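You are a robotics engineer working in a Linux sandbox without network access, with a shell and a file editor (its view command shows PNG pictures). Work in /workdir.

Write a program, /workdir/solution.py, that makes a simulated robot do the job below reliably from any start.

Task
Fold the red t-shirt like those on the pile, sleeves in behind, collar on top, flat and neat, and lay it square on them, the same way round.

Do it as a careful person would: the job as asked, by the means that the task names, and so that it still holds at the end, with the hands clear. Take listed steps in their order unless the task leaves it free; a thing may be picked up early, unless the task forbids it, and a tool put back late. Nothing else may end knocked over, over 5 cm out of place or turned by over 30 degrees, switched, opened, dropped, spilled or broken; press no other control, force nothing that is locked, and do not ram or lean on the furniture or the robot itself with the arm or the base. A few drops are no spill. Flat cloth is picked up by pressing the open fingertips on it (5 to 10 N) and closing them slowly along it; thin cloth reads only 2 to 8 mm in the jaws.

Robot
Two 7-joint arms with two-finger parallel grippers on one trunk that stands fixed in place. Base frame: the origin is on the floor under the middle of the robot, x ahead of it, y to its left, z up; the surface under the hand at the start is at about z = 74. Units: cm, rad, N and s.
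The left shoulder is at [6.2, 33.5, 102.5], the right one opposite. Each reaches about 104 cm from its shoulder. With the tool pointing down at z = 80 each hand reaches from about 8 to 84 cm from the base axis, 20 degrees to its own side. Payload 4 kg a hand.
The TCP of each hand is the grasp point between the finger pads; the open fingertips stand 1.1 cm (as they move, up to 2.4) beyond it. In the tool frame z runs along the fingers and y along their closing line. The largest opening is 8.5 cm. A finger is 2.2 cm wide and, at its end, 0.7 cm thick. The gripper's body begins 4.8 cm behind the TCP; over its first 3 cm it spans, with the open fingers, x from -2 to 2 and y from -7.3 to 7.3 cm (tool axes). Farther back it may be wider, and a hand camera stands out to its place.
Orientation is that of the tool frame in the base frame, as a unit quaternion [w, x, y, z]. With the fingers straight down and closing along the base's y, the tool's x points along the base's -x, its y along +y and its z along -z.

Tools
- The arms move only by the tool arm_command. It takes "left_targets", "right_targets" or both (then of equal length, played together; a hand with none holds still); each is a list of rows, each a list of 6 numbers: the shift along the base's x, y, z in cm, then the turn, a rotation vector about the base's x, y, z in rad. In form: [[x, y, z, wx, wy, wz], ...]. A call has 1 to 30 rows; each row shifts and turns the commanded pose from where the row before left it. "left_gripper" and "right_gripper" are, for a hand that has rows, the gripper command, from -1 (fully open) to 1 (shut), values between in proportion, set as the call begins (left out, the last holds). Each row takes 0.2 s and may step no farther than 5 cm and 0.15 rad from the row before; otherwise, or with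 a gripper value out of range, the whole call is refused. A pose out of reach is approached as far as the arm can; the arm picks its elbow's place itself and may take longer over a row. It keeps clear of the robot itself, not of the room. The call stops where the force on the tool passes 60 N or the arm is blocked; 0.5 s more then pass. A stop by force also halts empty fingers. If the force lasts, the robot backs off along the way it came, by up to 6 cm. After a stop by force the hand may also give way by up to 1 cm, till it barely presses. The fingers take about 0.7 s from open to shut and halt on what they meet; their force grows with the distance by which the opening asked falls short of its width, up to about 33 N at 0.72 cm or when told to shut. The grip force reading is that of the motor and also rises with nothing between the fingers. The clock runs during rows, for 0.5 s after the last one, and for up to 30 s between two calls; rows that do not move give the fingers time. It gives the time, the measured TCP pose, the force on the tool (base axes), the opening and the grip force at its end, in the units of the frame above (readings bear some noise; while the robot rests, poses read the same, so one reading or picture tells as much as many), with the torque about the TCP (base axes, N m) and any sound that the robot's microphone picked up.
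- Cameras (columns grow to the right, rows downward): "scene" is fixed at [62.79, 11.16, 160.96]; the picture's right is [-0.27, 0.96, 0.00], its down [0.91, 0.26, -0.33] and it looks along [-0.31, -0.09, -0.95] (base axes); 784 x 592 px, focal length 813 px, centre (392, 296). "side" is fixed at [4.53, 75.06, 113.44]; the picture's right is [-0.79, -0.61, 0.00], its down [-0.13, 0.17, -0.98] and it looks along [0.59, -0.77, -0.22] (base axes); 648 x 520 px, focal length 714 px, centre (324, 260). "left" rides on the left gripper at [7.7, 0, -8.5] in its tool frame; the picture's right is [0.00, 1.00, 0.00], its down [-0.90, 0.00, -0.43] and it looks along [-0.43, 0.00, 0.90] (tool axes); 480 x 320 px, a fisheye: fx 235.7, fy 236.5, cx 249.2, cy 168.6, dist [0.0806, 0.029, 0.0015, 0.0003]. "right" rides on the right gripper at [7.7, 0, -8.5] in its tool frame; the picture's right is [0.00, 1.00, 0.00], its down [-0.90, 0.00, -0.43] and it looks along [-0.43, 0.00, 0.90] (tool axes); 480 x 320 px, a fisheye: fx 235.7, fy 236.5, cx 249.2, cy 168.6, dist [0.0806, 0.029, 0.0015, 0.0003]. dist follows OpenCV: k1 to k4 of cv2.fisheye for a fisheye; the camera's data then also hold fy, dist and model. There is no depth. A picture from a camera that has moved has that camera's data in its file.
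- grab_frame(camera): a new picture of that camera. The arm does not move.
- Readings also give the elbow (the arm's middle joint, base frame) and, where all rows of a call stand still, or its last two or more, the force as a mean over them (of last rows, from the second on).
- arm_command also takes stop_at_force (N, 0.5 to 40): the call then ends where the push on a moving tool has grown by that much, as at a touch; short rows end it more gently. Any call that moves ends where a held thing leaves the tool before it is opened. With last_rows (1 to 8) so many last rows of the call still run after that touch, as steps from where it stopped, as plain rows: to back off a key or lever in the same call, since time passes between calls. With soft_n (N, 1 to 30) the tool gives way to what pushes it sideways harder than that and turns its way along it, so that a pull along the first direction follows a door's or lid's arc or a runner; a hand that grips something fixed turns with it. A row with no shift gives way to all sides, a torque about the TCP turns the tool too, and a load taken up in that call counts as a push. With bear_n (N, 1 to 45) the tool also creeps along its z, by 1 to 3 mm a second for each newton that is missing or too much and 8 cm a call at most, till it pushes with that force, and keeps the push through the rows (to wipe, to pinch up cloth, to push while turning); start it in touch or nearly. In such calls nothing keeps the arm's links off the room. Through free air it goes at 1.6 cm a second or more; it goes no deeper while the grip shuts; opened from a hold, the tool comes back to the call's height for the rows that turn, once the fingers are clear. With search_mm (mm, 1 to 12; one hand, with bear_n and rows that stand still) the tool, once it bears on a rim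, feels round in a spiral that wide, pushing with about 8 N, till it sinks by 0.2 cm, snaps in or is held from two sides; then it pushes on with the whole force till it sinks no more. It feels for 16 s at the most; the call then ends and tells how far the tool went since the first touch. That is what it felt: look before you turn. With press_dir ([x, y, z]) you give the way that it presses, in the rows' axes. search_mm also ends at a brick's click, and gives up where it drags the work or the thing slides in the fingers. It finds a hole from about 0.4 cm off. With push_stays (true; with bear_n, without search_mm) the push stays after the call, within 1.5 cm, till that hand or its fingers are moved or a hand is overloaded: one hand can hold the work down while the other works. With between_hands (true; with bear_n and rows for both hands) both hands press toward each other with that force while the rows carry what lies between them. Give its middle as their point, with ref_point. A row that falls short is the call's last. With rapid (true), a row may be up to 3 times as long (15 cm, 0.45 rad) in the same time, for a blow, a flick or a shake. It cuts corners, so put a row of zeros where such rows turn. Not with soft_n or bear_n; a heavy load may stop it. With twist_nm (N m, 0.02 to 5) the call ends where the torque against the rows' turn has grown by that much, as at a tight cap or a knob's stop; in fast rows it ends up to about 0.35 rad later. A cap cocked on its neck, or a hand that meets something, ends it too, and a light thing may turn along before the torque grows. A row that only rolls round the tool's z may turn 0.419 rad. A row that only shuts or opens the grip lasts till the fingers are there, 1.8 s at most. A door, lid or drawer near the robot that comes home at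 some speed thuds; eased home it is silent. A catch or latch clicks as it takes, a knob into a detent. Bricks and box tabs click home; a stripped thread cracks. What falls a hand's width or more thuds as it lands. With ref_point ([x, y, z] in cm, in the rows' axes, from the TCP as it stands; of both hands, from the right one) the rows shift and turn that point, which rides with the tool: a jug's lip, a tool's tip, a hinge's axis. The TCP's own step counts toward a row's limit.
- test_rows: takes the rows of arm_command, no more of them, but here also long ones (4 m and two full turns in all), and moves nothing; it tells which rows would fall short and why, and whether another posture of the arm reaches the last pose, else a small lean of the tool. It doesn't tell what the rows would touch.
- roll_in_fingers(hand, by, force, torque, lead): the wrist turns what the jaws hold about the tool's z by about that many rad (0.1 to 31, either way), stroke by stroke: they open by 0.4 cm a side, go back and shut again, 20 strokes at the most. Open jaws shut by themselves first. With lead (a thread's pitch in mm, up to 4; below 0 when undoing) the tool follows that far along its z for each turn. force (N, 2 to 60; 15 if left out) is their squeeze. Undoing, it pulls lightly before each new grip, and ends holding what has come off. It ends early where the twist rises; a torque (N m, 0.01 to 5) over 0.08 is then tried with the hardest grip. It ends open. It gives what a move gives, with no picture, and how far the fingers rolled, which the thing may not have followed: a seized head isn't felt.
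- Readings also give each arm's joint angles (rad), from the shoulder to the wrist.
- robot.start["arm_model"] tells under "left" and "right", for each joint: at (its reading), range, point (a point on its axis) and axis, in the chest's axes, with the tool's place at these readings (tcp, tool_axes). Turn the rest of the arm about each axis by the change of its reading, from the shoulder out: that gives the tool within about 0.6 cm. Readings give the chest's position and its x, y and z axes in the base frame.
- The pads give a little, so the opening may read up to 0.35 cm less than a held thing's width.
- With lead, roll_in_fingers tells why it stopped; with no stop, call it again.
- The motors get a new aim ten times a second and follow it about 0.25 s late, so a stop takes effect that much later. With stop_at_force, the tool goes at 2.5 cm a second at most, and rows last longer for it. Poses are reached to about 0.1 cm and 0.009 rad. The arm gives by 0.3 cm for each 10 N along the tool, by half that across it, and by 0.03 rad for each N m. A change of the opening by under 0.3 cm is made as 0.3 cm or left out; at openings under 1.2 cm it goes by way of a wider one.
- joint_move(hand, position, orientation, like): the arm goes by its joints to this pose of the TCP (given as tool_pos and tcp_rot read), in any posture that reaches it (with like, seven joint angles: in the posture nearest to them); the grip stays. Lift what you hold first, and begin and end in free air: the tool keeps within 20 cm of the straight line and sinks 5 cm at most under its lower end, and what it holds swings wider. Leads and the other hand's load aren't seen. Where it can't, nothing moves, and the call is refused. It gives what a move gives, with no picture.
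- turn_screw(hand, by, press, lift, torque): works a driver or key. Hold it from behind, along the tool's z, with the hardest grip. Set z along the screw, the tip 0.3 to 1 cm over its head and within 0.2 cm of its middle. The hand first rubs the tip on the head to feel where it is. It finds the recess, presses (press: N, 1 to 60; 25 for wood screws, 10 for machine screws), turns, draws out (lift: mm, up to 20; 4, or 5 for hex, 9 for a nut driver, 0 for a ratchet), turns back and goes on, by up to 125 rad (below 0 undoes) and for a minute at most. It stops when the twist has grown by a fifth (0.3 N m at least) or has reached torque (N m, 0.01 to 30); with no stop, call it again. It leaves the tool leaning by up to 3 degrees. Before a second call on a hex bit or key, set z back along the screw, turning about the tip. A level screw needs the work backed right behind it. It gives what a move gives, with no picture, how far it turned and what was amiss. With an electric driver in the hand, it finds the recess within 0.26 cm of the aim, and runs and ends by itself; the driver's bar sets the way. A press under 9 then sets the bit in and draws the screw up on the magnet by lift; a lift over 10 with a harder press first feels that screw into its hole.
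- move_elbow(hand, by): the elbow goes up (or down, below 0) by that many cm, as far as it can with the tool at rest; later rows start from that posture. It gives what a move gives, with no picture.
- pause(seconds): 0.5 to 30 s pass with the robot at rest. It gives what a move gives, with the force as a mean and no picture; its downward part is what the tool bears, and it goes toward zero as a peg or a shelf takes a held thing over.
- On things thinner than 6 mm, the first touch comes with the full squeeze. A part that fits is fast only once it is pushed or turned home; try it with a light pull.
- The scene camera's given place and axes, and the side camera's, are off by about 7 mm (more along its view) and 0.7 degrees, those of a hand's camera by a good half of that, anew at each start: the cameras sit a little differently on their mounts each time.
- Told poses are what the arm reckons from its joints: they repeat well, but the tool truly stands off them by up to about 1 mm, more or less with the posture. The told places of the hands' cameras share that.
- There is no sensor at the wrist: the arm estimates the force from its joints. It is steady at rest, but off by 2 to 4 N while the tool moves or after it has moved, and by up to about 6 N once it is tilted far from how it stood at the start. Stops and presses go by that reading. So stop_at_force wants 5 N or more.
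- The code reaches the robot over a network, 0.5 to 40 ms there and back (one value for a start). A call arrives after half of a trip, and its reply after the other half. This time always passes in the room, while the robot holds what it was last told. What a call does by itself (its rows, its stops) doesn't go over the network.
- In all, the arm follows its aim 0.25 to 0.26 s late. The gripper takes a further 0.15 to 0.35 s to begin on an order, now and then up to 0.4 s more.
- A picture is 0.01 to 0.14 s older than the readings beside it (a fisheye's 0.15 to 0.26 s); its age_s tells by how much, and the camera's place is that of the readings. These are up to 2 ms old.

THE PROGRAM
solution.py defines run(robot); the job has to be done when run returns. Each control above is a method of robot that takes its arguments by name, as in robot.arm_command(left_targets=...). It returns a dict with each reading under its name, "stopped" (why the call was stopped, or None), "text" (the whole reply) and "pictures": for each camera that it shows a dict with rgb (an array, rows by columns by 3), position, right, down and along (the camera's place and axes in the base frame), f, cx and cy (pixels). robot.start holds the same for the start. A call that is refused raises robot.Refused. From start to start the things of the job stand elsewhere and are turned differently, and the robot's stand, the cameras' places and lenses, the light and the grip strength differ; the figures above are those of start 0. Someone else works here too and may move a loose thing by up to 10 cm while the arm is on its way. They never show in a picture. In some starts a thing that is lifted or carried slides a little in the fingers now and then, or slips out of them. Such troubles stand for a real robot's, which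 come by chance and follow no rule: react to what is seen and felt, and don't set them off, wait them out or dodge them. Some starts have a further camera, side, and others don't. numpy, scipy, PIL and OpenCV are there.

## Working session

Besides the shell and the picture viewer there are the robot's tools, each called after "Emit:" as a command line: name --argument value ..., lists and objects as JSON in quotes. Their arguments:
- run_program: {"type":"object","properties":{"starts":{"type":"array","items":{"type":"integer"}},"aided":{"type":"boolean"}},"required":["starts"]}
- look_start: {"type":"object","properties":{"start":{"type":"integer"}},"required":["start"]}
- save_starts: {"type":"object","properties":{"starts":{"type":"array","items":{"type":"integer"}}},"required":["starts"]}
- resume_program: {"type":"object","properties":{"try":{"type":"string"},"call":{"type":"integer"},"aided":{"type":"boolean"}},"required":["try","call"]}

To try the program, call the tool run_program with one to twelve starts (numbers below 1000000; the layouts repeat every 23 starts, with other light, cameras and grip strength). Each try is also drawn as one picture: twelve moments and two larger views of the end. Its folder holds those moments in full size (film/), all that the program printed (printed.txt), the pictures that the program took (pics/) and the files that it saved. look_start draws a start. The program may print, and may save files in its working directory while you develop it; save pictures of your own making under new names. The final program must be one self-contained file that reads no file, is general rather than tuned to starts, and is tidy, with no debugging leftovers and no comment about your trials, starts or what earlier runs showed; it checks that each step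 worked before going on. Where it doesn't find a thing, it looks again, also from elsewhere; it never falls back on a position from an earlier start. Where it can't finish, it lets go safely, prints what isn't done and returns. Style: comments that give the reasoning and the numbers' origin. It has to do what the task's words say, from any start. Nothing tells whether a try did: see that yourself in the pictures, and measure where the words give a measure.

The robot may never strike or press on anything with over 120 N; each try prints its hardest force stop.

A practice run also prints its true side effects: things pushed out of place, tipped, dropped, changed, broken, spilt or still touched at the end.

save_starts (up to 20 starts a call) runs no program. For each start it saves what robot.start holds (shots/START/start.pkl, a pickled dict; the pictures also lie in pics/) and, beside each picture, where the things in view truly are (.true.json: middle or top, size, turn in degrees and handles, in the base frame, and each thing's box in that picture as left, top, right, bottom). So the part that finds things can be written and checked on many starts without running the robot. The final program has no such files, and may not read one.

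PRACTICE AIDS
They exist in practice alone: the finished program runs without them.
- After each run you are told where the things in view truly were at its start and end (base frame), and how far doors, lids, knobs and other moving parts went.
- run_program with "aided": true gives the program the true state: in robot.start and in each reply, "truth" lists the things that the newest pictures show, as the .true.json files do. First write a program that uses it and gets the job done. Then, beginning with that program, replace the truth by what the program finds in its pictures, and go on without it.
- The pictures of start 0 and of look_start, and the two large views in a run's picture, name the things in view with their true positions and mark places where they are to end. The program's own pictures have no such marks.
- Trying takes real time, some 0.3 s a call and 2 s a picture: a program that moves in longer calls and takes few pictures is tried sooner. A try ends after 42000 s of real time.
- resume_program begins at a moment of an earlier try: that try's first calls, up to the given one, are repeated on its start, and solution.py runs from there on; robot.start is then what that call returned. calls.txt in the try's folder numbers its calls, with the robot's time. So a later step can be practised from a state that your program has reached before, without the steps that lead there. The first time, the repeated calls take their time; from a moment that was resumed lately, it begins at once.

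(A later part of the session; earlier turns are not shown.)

```bash
cd /workdir; cat w/b_vision.py
```

```text
# ---------------------------------------------------------------- seeing

def resample(shot, points):
    """A fisheye picture's colours at these points, and how well it sees each (0: not at all)."""
    rays = (points - shot["position"]).astype(np.float32)
    x, y, z = (rays @ np.float32(shot[axis]) for axis in CAMERA_AXES)
    off_axis = np.hypot(x, y) + 1e-6
    theta = np.arctan2(off_axis, z)
    scale = theta * np.polyval(np.r_[shot["dist"][::-1], 1].astype(np.float32), theta ** 2) / off_axis
    col = np.float32(shot["cx"] + shot["f"] * scale * x)
    row = np.float32(shot["cy"] + shot["fy"] * scale * y)
    rgb = cv2.remap(np.ascontiguousarray(shot["rgb"][..., :3]), col, row, cv2.INTER_LINEAR)
    # The hand's own fingers fill the picture from 25 rows under its centre on.
    border = np.minimum(np.minimum(col, shot["rgb"].shape[1] - 1 - col), np.minimum(row, shot["cy"] + 22 - row))
    distance = length(rays)
    weight = np.clip(border / 12, 0, 1) * (rays[..., 2] / distance) ** 4 * (30 / distance) ** 2
    for centre, radius in shot["balls"]:
        to_ball = np.float32(centre - shot["position"])
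        nearest = np.clip(rays @ to_ball / distance, 0, distance)
        weight[to_ball @ to_ball - 2 * nearest * (rays @ to_ball) / distance + nearest ** 2 < radius ** 2] = 0
    return rgb, weight


def chroma(rgb):
    """log(R/G) and log(G/B): these stay the same in light and shade."""
    return -np.diff(np.log(np.float32(rgb) + 4), axis=-1)


def redness(rgb):
    """1 for the shirt, 0 for all else. log(RB/G^2) is about 0.6 for red and 0 or less for wood."""
    tint = chroma(rgb)
    return np.clip((np.minimum(tint[..., 0] - tint[..., 1], tint[..., 0] - 0.2) - 0.1) / 0.3, 0, 1)


def disc(radius):
    return cv2.getStructuringElement(cv2.MORPH_ELLIPSE, (2 * int(radius) + 1,) * 2)


CAMERA_AXES = ("right", "down", "along")


def remounted(shot, error):
    """The picture's data with the camera shifted (cm) and turned (rad) along its own axes."""
    axes = np.array([shot[name] for name in CAMERA_AXES])
    turned = Rotation.from_rotvec(error[3:] @ axes).apply(axes)
    return dict(shot, position=shot["position"] + error[:3] @ axes, **dict(zip(CAMERA_AXES, turned)))


def mount_errors(shots, points, bare, cell):
    """The error of each hand camera's mount: that which makes the grain of the bare table fall
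    on the same places in all pictures. Least squares, from coarse to fine."""
    expected = np.tile([0.4, 0.4, 0.4, 0.006, 0.006, 0.006], 2)     # 4 mm and 0.35 degrees
    errors = np.zeros(12)
    for blur in np.array([0.8, 0.8, 0.8, 0.5, 0.5, 0.5, 0.3, 0.3, 0.3]) / cell:
        grains, weights, slopes = [], [], []
        for shot in shots:
            own = slice(0, 6) if shot["hand"] == LEFT else slice(6, 12)
            shot = remounted(shot, errors[own])
            rgb, weight = resample(shot, points)
            light, valid = np.log(rgb.sum(-1, dtype=np.float32) + 30), np.float32(bare & (weight > 0))
            fine, coarse = (cv2.GaussianBlur(light * valid, (0, 0), s) / (cv2.GaussianBlur(valid, (0, 0), s) + 1e-6)
                            for s in (blur, 2 * blur))
            grain, weight = fine - coarse, np.sqrt(weight) * cv2.erode(valid, disc(3 * blur))
            # How the grain at each point changes if the ray to it shifts or turns with the camera.
            rays, (dx, dy) = (points - shot["position"])[::2, ::2], np.array(np.gradient(grain, cell))[:, ::2, ::2]
            change = np.dstack([-dx, -dy, (dx * rays[..., 0] + dy * rays[..., 1]) / rays[..., 2]])
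            axes = np.array([shot[name] for name in CAMERA_AXES])
            slope = np.zeros(dx.shape + (12,))
            slope[..., own] = np.dstack([change @ axes.T, np.cross(rays, change) @ axes.T])
            grains.append(grain[::2, ::2, None]), weights.append(weight[::2, ::2, None]), slopes.append(slope)
        weights = np.array(weights)
        both = np.concatenate([slopes, grains], -1)
        both -= (both * weights).sum(0) / (weights.sum(0) + 1e-9)
        # Shadows and glints differ between the pictures, and count less.
        rows = (both * np.sqrt(weights / (1 + (both[..., 12:] / 0.01) ** 2)))[weights[..., 0] > 0] / 0.05
        normal = rows.T @ rows
        errors -= np.linalg.solve(normal[:12, :12] + np.diag(expected ** -2.0), normal[:12, 12] + errors / expected ** 2)
    return {LEFT: errors[:6], RIGHT: errors[6:]}


class TopView:
    """Several pictures thrown onto the level z and merged, as if seen from straight above."""

    def __init__(self, shots, centre, half, z, cell=0.2):
        self.cell, self.z, self.origin = cell, z, np.asarray(centre[:2], float) - half
        steps = np.arange(0, 2 * half, cell)
        self.xy = self.origin + lattice(steps, steps)
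        points = np.dstack([self.xy, np.full(self.xy.shape[:2], z)])
        self.layers = [resample(shot, points) for shot in shots]
        self.weight = sum(weight for _, weight in self.layers)

    def merged(self, score):
        return sum(score(rgb) * weight for rgb, weight in self.layers) / (self.weight + 1e-9)

    def at(self, image, points):
        """The image's values at points of the base frame."""
        index = np.rint((np.asarray(points) - self.origin) / self.cell).astype(int)
        index = np.clip(index, 0, image.shape[0] - 1)
        return image[index[..., 0], index[..., 1]]

    def shape(self, mask, thinnest=0.4):
        """The largest patch of a mask, or None if there is none."""
        mask = cv2.morphologyEx(np.uint8(mask), cv2.MORPH_OPEN, disc(thinnest / self.cell))
        contours, _ = cv2.findContours(mask, cv2.RETR_EXTERNAL, cv2.CHAIN_APPROX_NONE)
        contour = max(contours, key=cv2.contourArea, default=None)
        if contour is None or cv2.contourArea(contour) * self.cell ** 2 < 40:
            return None
        return Shape(self, contour)

    def red(self):
        return self.shape(self.merged(redness) > 0.5)


class Shape:
    """A patch on a top view, with its outline running anticlockwise in steps of STEP."""

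    STEP = 0.5

    def __init__(self, view, contour):
        self.view = view
        self.mask = cv2.drawContours(np.zeros(view.weight.shape, np.uint8), [contour], 0, 1, -1)
        self.area = self.mask.sum() * view.cell ** 2
        self.middle = view.xy[self.mask > 0].mean(0)
        inner, outer = (cv2.distanceTransform(m, cv2.DIST_L2, 5) for m in (self.mask, 1 - self.mask))
        self.signed = (inner - outer - (self.mask - 0.5)) * view.cell
        points = view.origin + contour[:, 0, ::-1] * view.cell
        if cv2.contourArea(np.float32(points), True) < 0:
            points = points[::-1]
        points = sum(np.roll(points, k, 0) for k in range(-2, 3)) / 5
        self.outline = along_line(np.vstack([points, points[:1]]), self.STEP)

    def depth(self, points):
        """How far inside the outline the points lie (below 0: outside)."""
        return self.view.at(self.signed, points)

    def whole(self):
        """Whether the pictures show all round the patch."""
        unseen = np.pad(self.view.weight[1:-1, 1:-1] <= 0, 1, constant_values=True)
        return not (unseen & (self.signed > -1)).any()

    def edge(self, start, direction):
        """The point where a ray from inside leaves the patch."""
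        ray = start + np.arange(0, 60, 0.1)[:, None] * direction
        return ray[np.argmax(self.depth(ray) < 0)]

    def corners(self, least=0.8):
        """Indices of the outline's points where it turns by over `least` rad within 3.5 cm."""
        k = int(3.5 / self.STEP)
        turn = wrap(angle(np.roll(self.outline, -k, 0) - self.outline)
                    - angle(self.outline - np.roll(self.outline, k, 0)))
        around = np.max([np.roll(turn, shift) for shift in range(-k, k + 1)], 0)
        return np.flatnonzero((turn >= around) & (turn > least))

    def inside_of(self, tip, by):
        """The point `by` in from a tip, toward the middle of the cloth round it, and that direction."""
        near = tip + lattice(*[np.arange(-4, 4.1, 0.25)] * 2).reshape(-1, 2)
        near = near[(length(near - tip) < 4) & (self.depth(near) > 0)]
        inward = angle(near.mean(0) - tip)
        return tip + by * unit(inward), inward

    def fit(self, border, place, shift, turn):
        """The place, near the given one, that lays the border on the outline, and the mean misfit."""
        for _ in range(4):
            steps = np.linspace(-1, 1, 13)
            grid = np.stack(np.meshgrid(shift * steps, shift * steps, turn * steps), -1).reshape(-1, 3)
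            points = placed((place + grid)[:, None], border)
            # Beyond 2 cm a point belongs to some other edge, and must not pull.
            misfit = np.minimum(np.abs(self.depth(points)), 2).mean(1) + 1e-3 * length(grid[:, :2])
            place = place + grid[np.argmin(misfit)]
            shift, turn = shift / 3, turn / 3
        return place, misfit.min()


class Box:
    """A rectangle on the table: its place (middle and direction) and size."""

    def __init__(self, place, long, wide):
        self.place, self.long, self.wide = place, long, wide

    def distance(self, points):
        """How far points lie outside it (below 0: inside)."""
        beyond = np.abs(seen_from(self.place, points)) - (self.long / 2, self.wide / 2)
        return length(np.maximum(beyond, 0)) + np.minimum(beyond.max(-1), 0)


def find_table_and_pile(view, shirt):
    """The table top as a Box, and the patch on it that is neither wood nor red (or None)."""
    tint = np.dstack([view.merged(lambda rgb: chroma(rgb)[..., k]) for k in (0, 1)])
    wood = np.median(tint[(length(view.xy - shirt.middle) < 35) & (view.weight > 0)], axis=0)
    warmth = tint @ wood / (wood @ wood)
    light = view.merged(lambda rgb: np.log(rgb.sum(-1) + 30.0))
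    dyed = (length(tint - warmth[..., None].clip(0, 1) * wood) > 0.3) & (view.weight > 0)
    plain = (view.weight > 0) & (cv2.dilate(np.uint8(dyed), disc(3 / view.cell)) == 0)
    # Going out from the shirt in each direction, the table ends at the first long straight line
    # across which colour and brightness jump: by 0.4 or more, where planks and shadows give 0.25.
    out, across, turns = np.arange(4, 120, 0.5), np.arange(-30, 30.1, 2), np.radians(np.arange(360))
    edges = []
    for turn in turns:
        points = placed(np.r_[shirt.middle, turn], lattice(out, across))
        warm, bright, known = (view.at(image, points) for image in (warmth, light, plain))
        jump = (warm[:-4] - warm[4:] + np.abs(bright[:-4] - bright[4:])) * (known[:-4] & known[4:])
        line = np.percentile(jump, 40, axis=1)
        first = np.argmax(line >= min(0.35, 0.9 * line.max()))
        at = first + np.argmax(line[first:first + 5])
        edges.append((out[at + 2], np.minimum(jump[at], 1).mean()) if line[at] > 0.15 else (out[-1], 0))
    edges = np.array(edges).reshape(4, 90, 2)
    best = np.argmax(edges[..., 1].sum(0))
    ahead, left, behind, right = edges[:, best, 0]
    middle = placed(np.r_[shirt.middle, turns[best]], ((ahead - behind) / 2, (left - right) / 2))
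    table = Box(np.r_[middle, turns[best]], ahead + behind, left + right)
    other = (length(tint - wood) > 0.3) & (view.weight > 0) & (table.distance(view.xy) < -2) & (shirt.signed < -1)
    return table, view.shape(other & dyed, thinnest=4) or view.shape(other, thinnest=6)


def folded_outline(long, wide):
    """A folded shirt round its middle. The shoulders slope by 2 cm and the neck dips by 1.1."""
    u, v = long / 2, wide / 2
    half = [(-u, 0), (0.5 - u, v - 1.2), (2 - u, v - 0.6), (u - 2, v), (u - 1, 6.2), (u, 5.1), (u - 0.8, 2.8), (u - 1.1, 0)]
    return along_line(half + [(a, -b) for a, b in half[-2::-1]], 0.7)


class Folded(Box):
    """The box of a folded shirt, directed toward its collar."""

    def __init__(self, shape):
        self.shape = shape
        square = np.radians(cv2.minAreaRect(np.float32(shape.outline))[2])
        fits = []
        for turn in square + np.arange(4) * np.pi / 2:
            place = np.r_[shape.middle, wrap(turn)]
            own = seen_from(place, shape.outline)
            place[:2] = placed(place, (own.min(0) + own.max(0)) / 2)
            size = np.ptp(own, axis=0)
            fits.append((*shape.fit(folded_outline(*size), place, 1.0, 0.1), size))
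        fits.sort(key=lambda fit: fit[1])
        self.place, self.misfit, (self.long, self.wide) = fits[0]
        self.sure = fits[1][1] / fits[0][1]


# The red shirt laid flat, measured in pictures of it.
SHIRT_LENGTH = 43.0     # hem to the collar's tips
SHIRT_WIDTH = 30.5


def find_hem(shirt, toward_collar=None):
    """The hem's left and right corner if it lies free: a straight edge of the shirt's width
    between two corners, with cloth behind it and none beside it. Otherwise None."""
    best, outline = (1.7, None), shirt.outline
    corners = shirt.corners()
    for i in corners:
        for j in corners:
            span = length(outline[j] - outline[i])
            count = (j - i) % len(outline)
            if not 23 < span < 34 or count * shirt.STEP > 1.25 * span:
                continue
            place = np.r_[outline[j], angle(outline[j] - outline[i]) + np.pi / 2]
            bow = np.abs(seen_from(place, np.roll(outline, -i, 0)[:count])[:, 0]).max()
            behind = shirt.depth(placed(place, lattice(np.arange(3, 14), np.linspace(3, span - 3, 12)))) > 0
            beside = shirt.depth(placed(place, lattice(np.arange(0, 7), [-6, -4, span + 4, span + 6]))) > 0
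            doubt = bow / 2.5 + 8 * (1 - behind.mean()) + 3 * beside.mean() + abs(span - SHIRT_WIDTH + 1) / 5
            if toward_collar is not None:
                doubt += 0.6 * abs(wrap(place[2] - toward_collar))
            if doubt < best[0]:
                best = (doubt, (outline[i], outline[j]))
    find_hem.doubt = best[0]
    return best[1]


def seam_strength(view, curve, places):
    """For each place of a curve, how much darker the cloth is on it than 0.6 cm to either side."""
    brightness = cv2.GaussianBlur(view.merged(lambda rgb: np.log(rgb.sum(-1) + 12.0)), (0, 0), 0.15 / view.cell)
    normal = unit(angle(np.gradient(curve, axis=0)) + np.pi / 2)
    on, inner, outer = (view.at(brightness, placed(places[:, None], curve + k * normal)) for k in (0, -0.6, 0.6))
    return np.clip(np.minimum(inner, outer) - on, -0.04, 0.04).mean(1)


def find_neck(view, guess):
    """The front neckline's place (midway between the collar's tips) near a guess, and how
    clearly it stands out from the plain cloth, in standard deviations."""
    arc = np.linspace(-1.25, 1.25, 31)
    curve = np.stack([-5.6 * np.cos(arc), 5.7 * np.sin(arc)], -1)
    grid = np.stack(np.meshgrid(np.arange(-2.5, 2.6, 0.2), np.arange(-4, 4.1, 0.2), [0]), -1).reshape(-1, 3)
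    places = np.c_[placed(guess, grid[:, :2]), guess[2] + grid[:, 2]]
    strength = seam_strength(view, curve, places)
    spread = 1.5 * np.median(np.abs(strength - np.median(strength)))
    return places[np.argmax(strength)], (strength.max() - np.median(strength)) / spread
```

```bash
cd /workdir; cat w/c_job.py
```

```text
# ---------------------------------------------------------------- the job

PINCH_OPENING = 3.2     # gathers a ridge 1.5 cm high, which is enough to carry the shirt
LOOK_HEIGHT = 38.0      # fingertips over the table; a picture then spans 42 cm of it
HALF = SHIRT_LENGTH / 2
DRAG = 8.0
LET_GO = 1.2
HEM_HEADING = 1
SECOND_LAY = 1
SIDE_HEADING = 0
FOLD_SHORT = 1.5
HALF_MODE = 'SO'
HALF_ARC = 9.0
EDGE_ROLL = 0.15
EDGE_OPENING = 4.0
EDGE_INSET = 1.2
EDGE_PRESS = 0.0
HANG_LEAN = 0.5
TOUCH_DOWN = -2.0


def strain(left, right, z):
    """How awkward it is to have the hands at these points, z over the table. 0 is easy."""
    cost = 0
    for hand, own, other in ((LEFT, left, right), (RIGHT, right, left)):
        arm = own - SHOULDER[hand][:2]
        reach = length(arm)
        # An upright hand reaches 71 cm, a leaning one 95, and high up it must lean sooner.
        cost = cost + (np.maximum(reach - (74 if z < 5 else 80), 0) / 8) ** 2 + (np.maximum(34 - reach, 0) / 5) ** 2
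        cost = cost + np.maximum(reach - 91, 0) ** 2
        share = np.clip(((other - SHOULDER[hand][:2]) * arm).sum(-1) / reach ** 2, 0, 1)
        gap = length(SHOULDER[hand][:2] + share[..., None] * arm - other)
        # Each hand is 15 cm wide, and has to stay on its own side of the other arm.
        crossed = (SIDE[hand] * wrap(bearing(hand, other) - angle(arm)) > 0) & (share < 1)
        gap = np.where(crossed, -gap, gap)
        cost = cost + (np.maximum(np.minimum(21, 0.9 * length(own - other)) - gap, 0) / 2.5) ** 2
    return cost


def shared_out(points):
    """Gives one of two points to each hand."""
    a, b = points
    return dict(zip(HANDS, (a, b) if strain(a, b, 0) <= strain(b, a, 0) else (b, a)))


def pair(u, v, height=0.0):
    """Both hands side by side."""
    return (u, v), (u, -v), height


class Job:
    def __init__(self, robot):
        self.arms = Arms(robot)
        self.table_z = 74.0
        self.table = self.pile = self.pile_top = self.shirt = None

    # ------------------------------------------------------------ looking

    def parked(self, hand):
        return in_air(hand, SHOULDER[hand][:2] + (30, 0), self.table_z + 32, 0)

    def eye(self, hand, xy, height, target, heading):
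        """The pose at xy (or as near as an upright hand gets) whose camera shows the target."""
        arm = xy - SHOULDER[hand][:2]
        arm = arm * np.clip(length(arm), 26, 88 - height) / length(arm)
        pose = np.r_[SHOULDER[hand][:2] + arm, self.table_z + height, heading, 0, 0]
        for _ in range(3):
            ray = np.r_[target, self.table_z] - pose[:3] - tool_axes(pose) @ CAMERA
            # The middle of what the fingers leave free lies 0.12 rad behind their own direction.
            pose[4:] = unit(angle(ray)) * np.arctan2(length(ray[:2]), -ray[2]) + 0.12 * unit(heading)
        return pose

    def pictures(self, poses, hands=None):
        """Goes to the poses and takes pictures; the last row lets the arms come to rest."""
        self.arms.move({hand: [pose, pose] for hand, pose in poses.items()})
        return [self.arms.picture(hand) for hand in hands or poses]

    def rise(self):
        """Lifts the hands clear of everything on the table."""
        aims = self.arms.aim
        low = [hand for hand in HANDS if aims[hand][2] < self.table_z + 12]
        if low:
            self.arms.move({h: [in_air(h, aims[h][:2], self.table_z + 14, aims[h][3], aims[h][4:])] for h in low})

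    def survey(self):
        """Looks over all that is in reach, more widely if need be. Returns the pile's rough place."""
        shots = []
        for spread in (0.0, 0.7, -0.5):
            for far in (-8, 22, 62):
                spots = {hand: np.array([38.0, 20 * SIDE[hand]]) for hand in HANDS}
                shots += self.pictures({h: self.eye(h, xy, LOOK_HEIGHT, xy + far * unit(spread * SIDE[h]), spread * SIDE[h])
                                        for h, xy in spots.items()})
            view = TopView(shots, (55, 0), 100, self.table_z, 0.5)
            shirt = view.red()
            if shirt is not None:
                self.table, pile = find_table_and_pile(view, shirt)
                if pile is not None:
                    self.shirt = shirt
                    return pile.middle
        raise Mishap("no red shirt or no pile in sight")

    def bare(self, points, pile):
        """How far the points lie from all that is not bare table."""
        return np.min([-self.table.distance(points), -self.shirt.depth(points), length(points - pile) - 16], 0)

    def feel_height(self, xy, start):
        """Touches what lies at xy, coming down from height start, and returns its height."""
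        hand = min(HANDS, key=lambda h: length(xy - SHOULDER[h][:2]))
        low = on_cloth(hand, xy, self.table_z, bearing(hand, xy), 0)
        if low is None:
            raise Mishap("the pile is out of reach")
        over = in_air(hand, low[:2], start + 4, low[3])
        low[4:] = over[4:]
        self.arms.move({hand: [over, raised(over, -4)], OTHER[hand]: [self.parked(OTHER[hand])] * 2}, opening=0)
        for _ in range(5):
            try:
                self.arms.move({hand: [raised(low, -2)]}, stop_at_force=7)
                break
            except Mishap:
                # The force reading is noisy. After a true touch the hand can't go 4 mm deeper.
                touch = self.arms.aim[hand]
                self.arms.move({hand: [raised(touch, -0.4)]})
                if self.arms.measured(hand, touch[3])[2] > touch[2] - 0.2:
                    self.arms.move({hand: [raised(touch, 3), in_air(hand, touch[:2], self.table_z + 18, touch[3])]},
                                   opening=PINCH_OPENING)
                    return touch[2] - 1.1 * np.sin(length(touch[4:]))
        raise Mishap("felt nothing where the pictures show a surface")

    def calibrate(self, pile):
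        """Finds how the hand cameras sit on their mounts, from pictures at three headings."""
        shots = []
        for heading, x in ((1.4, 54), (0, 46), (0, 68), (-1.4, 54)):
            shots += self.pictures({h: self.eye(h, np.array([50.0, 20 * SIDE[h]]), 32, np.array([x, 14 * SIDE[h]]), heading * SIDE[h])
                                    for h in HANDS})
        xy = lattice(np.arange(28, 90, 0.25), np.arange(-55, 55, 0.25))
        errors = mount_errors(shots, np.dstack([xy, np.full(xy.shape[:2], self.table_z)]), self.bare(xy, pile) > 4, 0.25)
        for hand in HANDS:
            self.arms.mount[hand] += errors[hand]

    def views_from_above(self, target, height):
        """Four pictures by the nearer hand, from two opposite sides."""
        hand = min(HANDS, key=lambda h: length(target - SHOULDER[h][:2]))
        out, shots = bearing(hand, target), []
        for heading in (out + 1.4, out - 1.4):
            for ahead in (-4, 4):
                xy = target + (ahead - 6) * unit(heading)
                shots += self.pictures({hand: self.eye(hand, xy, height, target + ahead * unit(heading), heading),
                                        OTHER[hand]: self.parked(OTHER[hand])}, [hand])
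        return shots

    def look_at_pile(self, near):
        for height in (29, 40):
            shots = self.views_from_above(near, height)
            # The top shirt's outline lies about 1 cm under its top.
            view = TopView(shots, near, 30, self.pile_top - 1)
            if self.pile is None:
                middle = length(view.xy - near) < 4
                self.pile_tint = np.median(np.vstack([chroma(rgb)[middle & (w > 0)] for rgb, w in view.layers]), 0)
            shape = view.shape(view.merged(self.like_pile) > 0.5, thinnest=0.6)
            if shape is not None and shape.whole():
                self.pile = Folded(shape)
                return
            near = near if shape is None else shape.middle
        raise Mishap("the pile is not in full view")

    def like_pile(self, rgb):
        return np.clip(1.5 - length(chroma(rgb) - self.pile_tint) / 0.28, 0, 1)

    def look_at_shirt(self, near, level=0.4, spread=9.0):
        """Both cameras look at the shirt till its whole outline, `level` over the table, is seen."""
        self.rise()
        for attempt in range(3):
            spots = {h: near - 10 * unit(bearing(h, near)) + (0, 8 * SIDE[h]) for h in HANDS}
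            shots = []
            for ahead in (spread, -spread):
                headings = {h: bearing(h, near) / 2 for h in HANDS}
                shots += self.pictures({h: self.eye(h, spots[h], LOOK_HEIGHT, near + ahead * unit(headings[h]), headings[h])
                                        for h in HANDS})
            shirt = TopView(shots, near, 40, self.table_z + level).red()
            if shirt is not None and shirt.whole():
                self.shirt = shirt
                return shirt
            if shirt is None:
                self.survey()
            near, spread = (shirt or self.shirt).middle, spread + 5
        raise Mishap("the shirt is not in full view")

    def get_bearings(self):
        self.arms.untangle()
        near = self.survey()
        spots = lattice(np.arange(30, 70, 2), np.arange(-50, 50, 2)).reshape(-1, 2)
        reach = np.min([length(spots - SHOULDER[hand][:2]) for hand in HANDS], 0)
        spot = spots[np.argmax(np.minimum(self.bare(spots, near), 12) - np.abs(reach - 50) / 10)]
        self.table_z = self.feel_height(spot, self.table_z + 4)
        self.pile_top = self.feel_height(near, self.table_z + 12)
        self.calibrate(near)
        self.look_at_pile(near)

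    # ------------------------------------------------------------ planning

    def wall_room(self, points):
        """How far the points lie from the table's far edge and its ends, where walls may stand."""
        own = seen_from(self.table.place, points)
        room = np.concatenate([(self.table.long / 2, self.table.wide / 2) - sign * own for sign in (1, -1)], -1)
        facing_robot = np.argmin(np.cos(self.table.place[2] + np.arange(4) * np.pi / 2))
        return np.delete(room, facing_robot, -1).min(-1)

    def best_place(self, cloth, grips, either=()):
        """Where to lay the shirt so that the outline `cloth` stays on bare table and the hands can
        be at all the grips (left point, right point, height); at `either` they may change places."""
        places = np.stack(np.meshgrid(np.arange(34, 86, 2.0), np.arange(-60, 61, 2.0), np.arange(-1.4, 1.41, 0.1)), -1).reshape(-1, 3)
        cost = 0.3 * np.abs(places[:, 2])
        outline = along_line(cloth + cloth[:1], 7)
        for point in np.vstack([outline, outline[::3] / 2, [(0, 0)]]):
            spot = placed(places, point)
            room = np.minimum(-self.table.distance(spot), self.pile.distance(spot) - 1)
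            cost += (np.maximum(5 - room, 0) / 2.5) ** 2 + 3 * np.maximum(1 - room, 0) ** 2
        for k, (left, right, z) in enumerate([*grips, *either]):
            a, b = placed(places, left), placed(places, right)
            cost += strain(a, b, z) if k < len(grips) else np.minimum(strain(a, b, z), strain(b, a, z))
            # The camera stands 10 cm out from the fingers.
            cost += sum(np.maximum(13 - self.wall_room(point), 0) ** 2 for point in (a, b))
        self.plan_cost = cost.min()
        return places[np.argmin(cost)]

    # ------------------------------------------------------------ handling cloth

    def check_unmoved(self, hand, point):
        """A last look from close by: the cloth round the point must lie as the shirt was seen."""
        view = TopView([self.arms.picture(hand)], point, 6, self.shirt.view.z)
        seen = (view.weight > 0) & (length(view.xy - point) < 5.5)
        depth = self.shirt.depth(view.xy)
        wrong = np.where(view.merged(redness) > 0.5, depth < -1.5, depth > 1.5)
        self.wrong = wrong[seen].sum() / max(seen.sum(), 1)
        if self.wrong > 0.15:
            raise Mishap("the shirt has been moved")

    def pinch(self, grips, opening=None, roll=0.0, level=0.0, hover=7.0):
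        """Pinches the cloth at {hand: (point, direction of the ridge)}."""
        poses, opening = {}, opening or PINCH_OPENING
        for hand, (xy, heading) in grips.items():
            poses[hand] = on_cloth(hand, xy, self.table_z + level, heading if roll else facing_out(hand, xy, heading), opening, roll)
            if poses[hand] is None:
                raise Mishap("the cloth is out of reach")
        self.arms.move({h: [in_air(h, pose[:2], pose[2] + hover, pose[3], pose[4:])] for h, pose in poses.items()}, opening=opening)
        for hand, (xy, _) in grips.items():
            self.check_unmoved(hand, xy)
        for deeper in (0.0, 0.15, 0.3):
            self.arms.move({h: [raised(pose, 2.5), raised(pose, 0.6), raised(pose, -deeper)] for h, pose in poses.items()})
            self.arms.move({h: [self.arms.aim[h]] for h in poses}, opening=0)
            poses = {h: pose for h, pose in poses.items() if not self.holds(h)}
            if not poses:
                return
            self.arms.move({h: [raised(pose, 2.5)] for h, pose in poses.items()}, opening=opening + 0.8)
        raise Mishap("the fingers got no cloth")

    def holds(self, hand):
        return self.arms.opening(hand) > 0.03

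    def check_held(self, hands):
        for hand in hands:
            if not self.holds(hand):
                raise Mishap("the %s hand lost the cloth" % hand)

    def carry(self, stations, pitch=0.0, roll=0.0):
        """Takes both hands through stations (left point, right point, height or heights over the table).
        The hands turn with the line between them, so the cloth is not twisted."""
        aims = self.arms.aim
        here = np.r_[aims[LEFT][:3], aims[RIGHT][:3]]
        line, turned = angle(here[:2] - here[3:5]), 0.0
        paths, pitches = {hand: [] for hand in HANDS}, np.broadcast_to(pitch, len(stations) + 1)
        for k, (left, right, height) in enumerate(stations):
            z = self.table_z + np.broadcast_to(height, 2)
            there = np.r_[left, z[0], right, z[1]]
            shares = np.linspace(0, 1, int(length((there - here).reshape(2, 3)).max() / 4.3) + 2)[1:]
            for share in shares:
                points = (here + share * (there - here)).reshape(2, 3)
                span = (1 - share) * length(here[:2] - here[3:5]) + share * length(left - right)
                turned += wrap(angle(points[0] - points[1]) - line - turned)
                for hand, point in zip(HANDS, points):
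                    outward = SIDE[hand] * unit(line + turned)
                    lean = np.interp(share, (0, 1), pitches[k:k + 2]) * unit(line + turned - np.pi / 2) - roll * outward
                    paths[hand].append(in_air(hand, points[:, :2].mean(0) + span / 2 * outward, point[2], aims[hand][3] + turned, lean))
            here = there
        for hand in HANDS:
            # A leaning hand's lower finger must not scrape when it opens.
            paths[hand][-1][2] += 1.2 * np.sin(length(paths[hand][-1][4:]))
        self.arms.move(paths)
        self.check_held(HANDS)

    def let_go(self, opening=None):
        aims = self.arms.aim
        ups = {h: (3, np.clip(self.table_z + 30 - aims[h][2], 3, 12)) for h in HANDS}
        self.arms.move({h: [aims[h]] + [in_air(h, aims[h][:2], aims[h][2] + up, aims[h][3], aims[h][4:]) for up in ups[h]]
                        for h in HANDS}, opening=(opening or PINCH_OPENING) + 0.5)

    def span(self):
        return length(self.arms.aim[LEFT][:3] - self.arms.aim[RIGHT][:3])

    @staticmethod
    def across(place, u, span, height):
        """A station with the hands side by side, u along the frame `place`."""
        return placed(place, (u, span / 2)), placed(place, (u, -span / 2)), height

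    def halfway(self, station, share, span, height):
        """A station part of the way from where the hands are to another one."""
        left, right = (self.arms.aim[h][:2] * (1 - share) + point * share for h, point in zip(HANDS, station))
        return self.across(np.r_[(left + right) / 2, angle(left - right) - np.pi / 2], 0, span, height)

    # ------------------------------------------------------------ opening the heap

    def draw_out(self, tip, place):
        """One hand lifts the shirt by a tip and draws it out along the table; the other takes its far
        end. Both hands then hold corners of the shirt. Returns the hand that took the tip."""
        point, inward = self.shirt.inside_of(tip, 2.2)
        hand = LEFT if on_cloth(LEFT, point, self.table_z, bearing(LEFT, point), PINCH_OPENING) is not None else RIGHT
        other, side = OTHER[hand], SIDE[hand]
        self.arms.move({other: [self.parked(other)]})
        self.pinch({hand: (point, inward)}, hover=11)
        # Hanging by a corner the shirt is up to 47 cm long.
        stops = [(point, 22), (placed(place, (-6, -22 * side)), 47), (placed(place, (-6, 14 * side)), 10)]
        headings = np.linspace(self.arms.aim[hand][3], place[2], 3)
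        path = [raised(self.arms.aim[hand], 3)] + [in_air(hand, xy, self.table_z + z, a) for (xy, z), a in zip(stops, headings)]
        self.arms.move({hand: path})
        end = placed(place, (-8, -17 * side))
        out = bearing(other, end)
        shots = self.pictures({hand: in_air(hand, placed(place, (-6, 21 * side)), self.table_z + 10, place[2]),
                               other: self.eye(other, end - 7 * unit(out), 24, end, out)}, [other])
        self.check_held([hand])
        shirt = TopView(shots, end, 26, self.table_z + 0.4).red()
        if shirt is None:
            raise Mishap("the shirt's far end is not in sight")
        self.shirt = shirt
        tip = shirt.outline[np.argmax(length(shirt.outline - self.arms.aim[hand][:2]))]
        self.pinch({other: shirt.inside_of(tip, 2.0)})
        return hand

    def lay_by_corners(self, place, way=1):
        """Lifts the shirt by the two corners in hand and lays it down away from the robot."""
        span = min(self.span() + 0.5, 41)
        top = self.across(place, -19 * way, span, 36)
        self.carry([self.halfway(top, 0.3, span - 2, 18), top, self.across(place, 11 * way, span, 6), self.across(place, 16 * way, span, 1.5)])
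        held = {hand: self.arms.aim[hand][:2] for hand in HANDS}
        self.let_go()
        self.look_at_shirt(place[:2])
        return held

    def open_out(self, tip):
        """Spreads the shirt by two of its corners till its hem lies free, and returns the hem."""
        place = self.best_place([(-19, -20), (18, -23), (19, 23), (-16, 20)],
                                [pair(16, 20), pair(-7, 17), pair(-19, 20, 36), ((15, 21), (-14, -10), 0)])
        anchor = self.draw_out(tip, place)
        way = 1
        for attempt in range(3):
            if attempt:
                # The second corner was no sleeve: try the one farthest from the first corner instead.
                corners = self.shirt.outline[self.shirt.corners()]
                fresh = corners[np.min([length(corners - point) for point in held.values()], 0) > 10]
                if not len(fresh):
                    break
                tips = {anchor: corners[np.argmin(length(corners - held[anchor]))],
                        OTHER[anchor]: fresh[np.argmax(length(fresh - held[anchor]))]}
                if strain(tips[LEFT], tips[RIGHT], 0) > 40:
                    break
                way = SECOND_LAY
                place = self.best_place([(-16 * way, -16), (18 * way, -24), (18 * way, 24), (-16 * way, 19)],
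                                        [pair(16 * way, 20), pair(-12 * way, 14), pair(-19 * way, 20, 36)])
                self.pinch({hand: self.shirt.inside_of(point, 2.0) for hand, point in tips.items()})
            held = self.lay_by_corners(place, way)
            hem = find_hem(self.shirt, place[2] + (way < 0) * np.pi)
            if hem is not None:
                return hem
        raise Mishap("the hem did not come free")

    def outermost_tip(self):
        """The corner that sticks out most; of about equal ones the nearest to the pile, so that the
        shirt is drawn away from it."""
        corners = self.shirt.outline[self.shirt.corners(0.4)]
        out = length(corners - self.shirt.middle)
        corners = corners[out > out.max() - 1.5]
        return corners[np.argmin(self.pile.distance(corners))]

    # ------------------------------------------------------------ laying flat
    # From here on the shirt's place is its middle, directed from the collar to the hem.

    def lay_by_hem(self, hem):
        """Hangs the shirt by its hem and lays it away from the robot. Returns its place."""
        outline = [(HALF, 16), (0, 17), (-10, 24), (-HALF - DRAG / 2, 9)]
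        side_folds = [((19.5, s * hem_v), (-10, s * sleeve_v), 0) for s in (1, -1) for hem_v, sleeve_v in ((13.5, 21), (5.5, -2))]
        place = self.best_place(outline + [(u, -v) for u, v in outline[::-1]],
                                [pair(20, 13.5), pair(-20 - DRAG, 13.5, 44), pair(-17, 8), pair(18, 8)], side_folds)
        along_hem = angle(hem[0] - hem[1])
        self.pinch({hand: (self.shirt.inside_of(corner, 2.4)[0], along_hem + np.pi / 2 * (1 - HEM_HEADING))
                    for hand, corner in shared_out(hem).items()})
        span = self.span() + np.clip((27 - self.span()) / 2, 0, 1)
        top = self.across(place, -20 - DRAG, span, 44)
        self.carry([self.halfway(top, 0.02, span - 0.5, 3), self.halfway(top, 0.5, span - 0.5, 30), top,
                    self.across(place, 16.5, span, 3.5), self.across(place, 20, span, LET_GO)])
        self.let_go()
        self.look_at_shirt(place[:2])
        return place

    def fitted(self, place, folded=(), line=None):
        """The shirt's place, from its hem, its neck and its sides; `folded` are the sides folded in."""
        parts = []
        for side in (1, -1):
            wide = line if side in folded else SHIRT_WIDTH / 2
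            own = [[(HALF, 0), (HALF, wide - 1)], [(1.2 - HALF, 6.4), (-HALF, 5.3), (1.1 - HALF, 0)]]
            if side not in folded:
                own += [[(HALF, wide), (-2, wide)], [(3.7 - HALF, 12), (1.2 - HALF, 6.4)]]
            elif len(folded) == 2:
                own += [[(HALF, wide), (3 - HALF, wide)]]
            parts += [along_line(np.array(part) * (1, side), 1.0) for part in own]
        return self.shirt.fit(np.vstack(parts), place, 6, 0.25)

    def edges_at(self, place, u):
        """How far the shirt reaches to the left and to the right of its axis, at u."""
        middle = placed(place, (u, 0))
        return np.array([length(self.shirt.edge(middle, unit(place[2] + s * np.pi / 2)) - middle) for s in (1, -1)])

    def shows_front(self, place):
        """How clearly a close look at the neck of this place shows the deep neckline of the front."""
        neck = placed(place, (3 - HALF, 0))
        hand = min(HANDS, key=lambda h: length(neck - SHOULDER[h][:2]))
        out = bearing(hand, neck)
        eye = self.eye(hand, neck - 7 * unit(out), 12, neck, out)
        self.close = TopView(self.pictures({hand: eye, OTHER[hand]: self.parked(OTHER[hand])}, [hand]), neck, 13, self.table_z + 0.4, 0.1)
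        return find_neck(self.close, np.r_[placed(place, (-HALF, 0)), place[2] + np.pi])[1]

    def lay_flat(self, hem):
        for _ in range(2):
            place, misfit = self.fitted(self.lay_by_hem(hem))
            own = seen_from(place, self.shirt.outline)
            widths = np.array([self.edges_at(place, u).sum() for u in (18, 12, 6, 0)])
            self.note(place=place, misfit=misfit, widths=widths, ends=(own[:, 0].min(), own[:, 0].max()),
                      sleeves=(own[:, 1].max(), own[:, 1].min()), front=self.shows_front(place))
            if widths.min() > 27 and misfit < 0.8:
                break
            hem = [self.shirt.outline[np.argmax(own @ (1, s))] for s in (1, -1)]
        return place

    def note(self, **what):
        pass

    # ------------------------------------------------------------ folding

    def fold_side(self, place, side, line):
        """Takes a hem corner and a sleeve's tip over the line, onto the shirt's back."""
        own = seen_from(place, self.shirt.outline)
        corner = self.shirt.outline[np.argmax(own @ (1, side))]
        tip = self.shirt.outline[np.argmax(np.where(own[:, 0] < 0, own @ (-0.4, side), -99))]
        points = shared_out([self.shirt.inside_of(corner, 2.6)[0], self.shirt.inside_of(tip, 2.4)[0]])
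        self.pinch({hand: (xy, place[2] + SIDE_HEADING * np.pi / 2) for hand, xy in points.items()})
        u, v = seen_from(place, [points[hand] for hand in HANDS]).T
        radius = np.abs(v) - line
        stations = []
        for turn in np.linspace(0, np.pi, 7)[1:]:
            out = line + radius * np.cos(turn) + FOLD_SHORT * turn / np.pi
            stations.append((*placed(place, np.c_[u, side * out]), LET_GO + 0.7 * radius * np.sin(turn)))
        self.carry(stations)
        self.let_go()

    def fold_sides(self, place):
        line, folded = self.pile.wide / 2, []
        for side in (1, -1):
            self.fold_side(place, side, line)
            folded.append(side)
            self.look_at_shirt(place[:2], level=0.7)
            place, misfit = self.fitted(place, folded, line)
            self.note(place=place, misfit=misfit, edges=[self.edges_at(place, u) for u in (19, 10, 0, -10, -17)])
        return place

    def pinch_edges(self, place, u):
        """Pinches all layers at both side edges: the outer fingers stand on the table beside them."""
        reach = self.edges_at(place, u) - EDGE_INSET
        points = placed(place, [(u, reach[0]), (u, -reach[1])])
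        self.pinch({hand: (xy, place[2]) for hand, xy in zip(HANDS, points)}, EDGE_OPENING, EDGE_ROLL, -EDGE_PRESS, hover=8)
        return np.r_[points.mean(0), place[2]]

    def fold_in_half(self, place):
        """Lays the shoulders on the hem. Returns the place of the folded shirt."""
        own, upper = seen_from(place, self.shirt.outline), self.pile.long
        collar, hem = own[:, 0].min(), self.shirt.edge(place[:2], unit(place[2]))
        hem = seen_from(place, hem)[0]
        if HALF_MODE == 'SO':
            held, travel = self.pinch_edges(place, collar + 4.5), 2 * (upper - 4.5) + 0.5
            middle = collar + 1.5 * upper + 1.5
        else:
            held, travel = self.pinch_edges(place, hem - 2.2), -2 * (hem - 2.2 - collar - upper) + 2
            middle = collar + upper / 2
        span = self.span()
        self.carry([self.across(held, travel * (1 - np.cos(a)) / 2, span, LET_GO + 0.8 * a / np.pi + HALF_ARC * np.sin(a))
                    for a in np.linspace(0, np.pi, 7)[1:]], roll=EDGE_ROLL)
        self.let_go(EDGE_OPENING)
        place = np.r_[placed(place, (middle, 0)), place[2]]
        shirt = self.look_at_shirt(place[:2], level=1.2, spread=5)
        own = seen_from(place, shirt.outline)
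        size = np.ptp(own, axis=0)
        place[:2] = placed(place, (own.min(0) + own.max(0)) / 2)
        place, misfit = shirt.fit(folded_outline(*size) * (1 if HALF_MODE == 'SO' else -1), place, 2, 0.15)
        self.note(place=place, misfit=misfit, size=size, edges=[self.edges_at(place, u) for u in (7, 0, -7)])
        return place

    def lay_on_pile(self, place):
        """Lifts the folded shirt by both shoulders, and lays it on the pile from its near edge on."""
        self.look_at_pile(self.pile.place[:2])
        own, way = seen_from(place, self.shirt.outline), 1 if HALF_MODE == 'SO' else -1
        long, pile, top = np.ptp(own[:, 0]), self.pile.place, self.pile_top - self.table_z
        hang = long - 4.8
        grip = hang - long / 2
        held = self.pinch_edges(place, (way * own[:, 0]).min() * way + way * hang)
        span, start = self.span(), TOUCH_DOWN - long / 2
        self.carry([self.across(held, -0.5 * way, span, 3), self.across(held, -0.3 * hang * way, span, 0.7 * hang),
                    self.across(held, -0.7 * hang * way, span, top + hang + 2.5), self.across(pile, start, span, top + hang + 2.5)],
                   np.array([0, 0, 0.7, 1, 1]) * HANG_LEAN, EDGE_ROLL)
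        self.note(hanging=1)
        self.carry([self.across(pile, start + 1, span, top + hang - 0.5), self.across(pile, start + 0.55 * hang, span, top + 0.6 * hang),
                    self.across(pile, grip - 3, span, top + 3.5), self.across(pile, grip, span, top + LET_GO)],
                   np.array([1, 1, 0.8, 0.4, 0.3]) * HANG_LEAN, EDGE_ROLL)
        self.note(down=1)
        self.let_go(EDGE_OPENING)

    def look_at_result(self):
        shots = self.views_from_above(self.pile.place[:2], 32)
        shape = TopView(shots, self.pile.place[:2], 30, self.pile_top + 0.8).red()
        if shape is not None:
            self.shirt = shape
            own = seen_from(self.pile.place, shape.outline)
            self.note(lo=own.min(0), hi=own.max(0), pile=(self.pile.long / 2, self.pile.wide / 2), area=shape.area)

    def attempt(self):
        self.look_at_shirt(self.shirt.middle)
        hem = find_hem(self.shirt)
        if hem is None or strain(*shared_out(hem).values(), 0) > 20:
            hem = self.open_out(self.outermost_tip())
        self.fold(hem)
        self.look_at_result()

    def fold(self, hem):
        self.lay_on_pile(self.fold_in_half(self.fold_sides(self.lay_flat(hem))))


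def run(robot):
    job = Job(robot)
    job.get_bearings()
    for _ in range(5):
        try:
            job.attempt()
            return
        except Mishap as mishap:
            print("starting again:", mishap)
            job.let_go()
```

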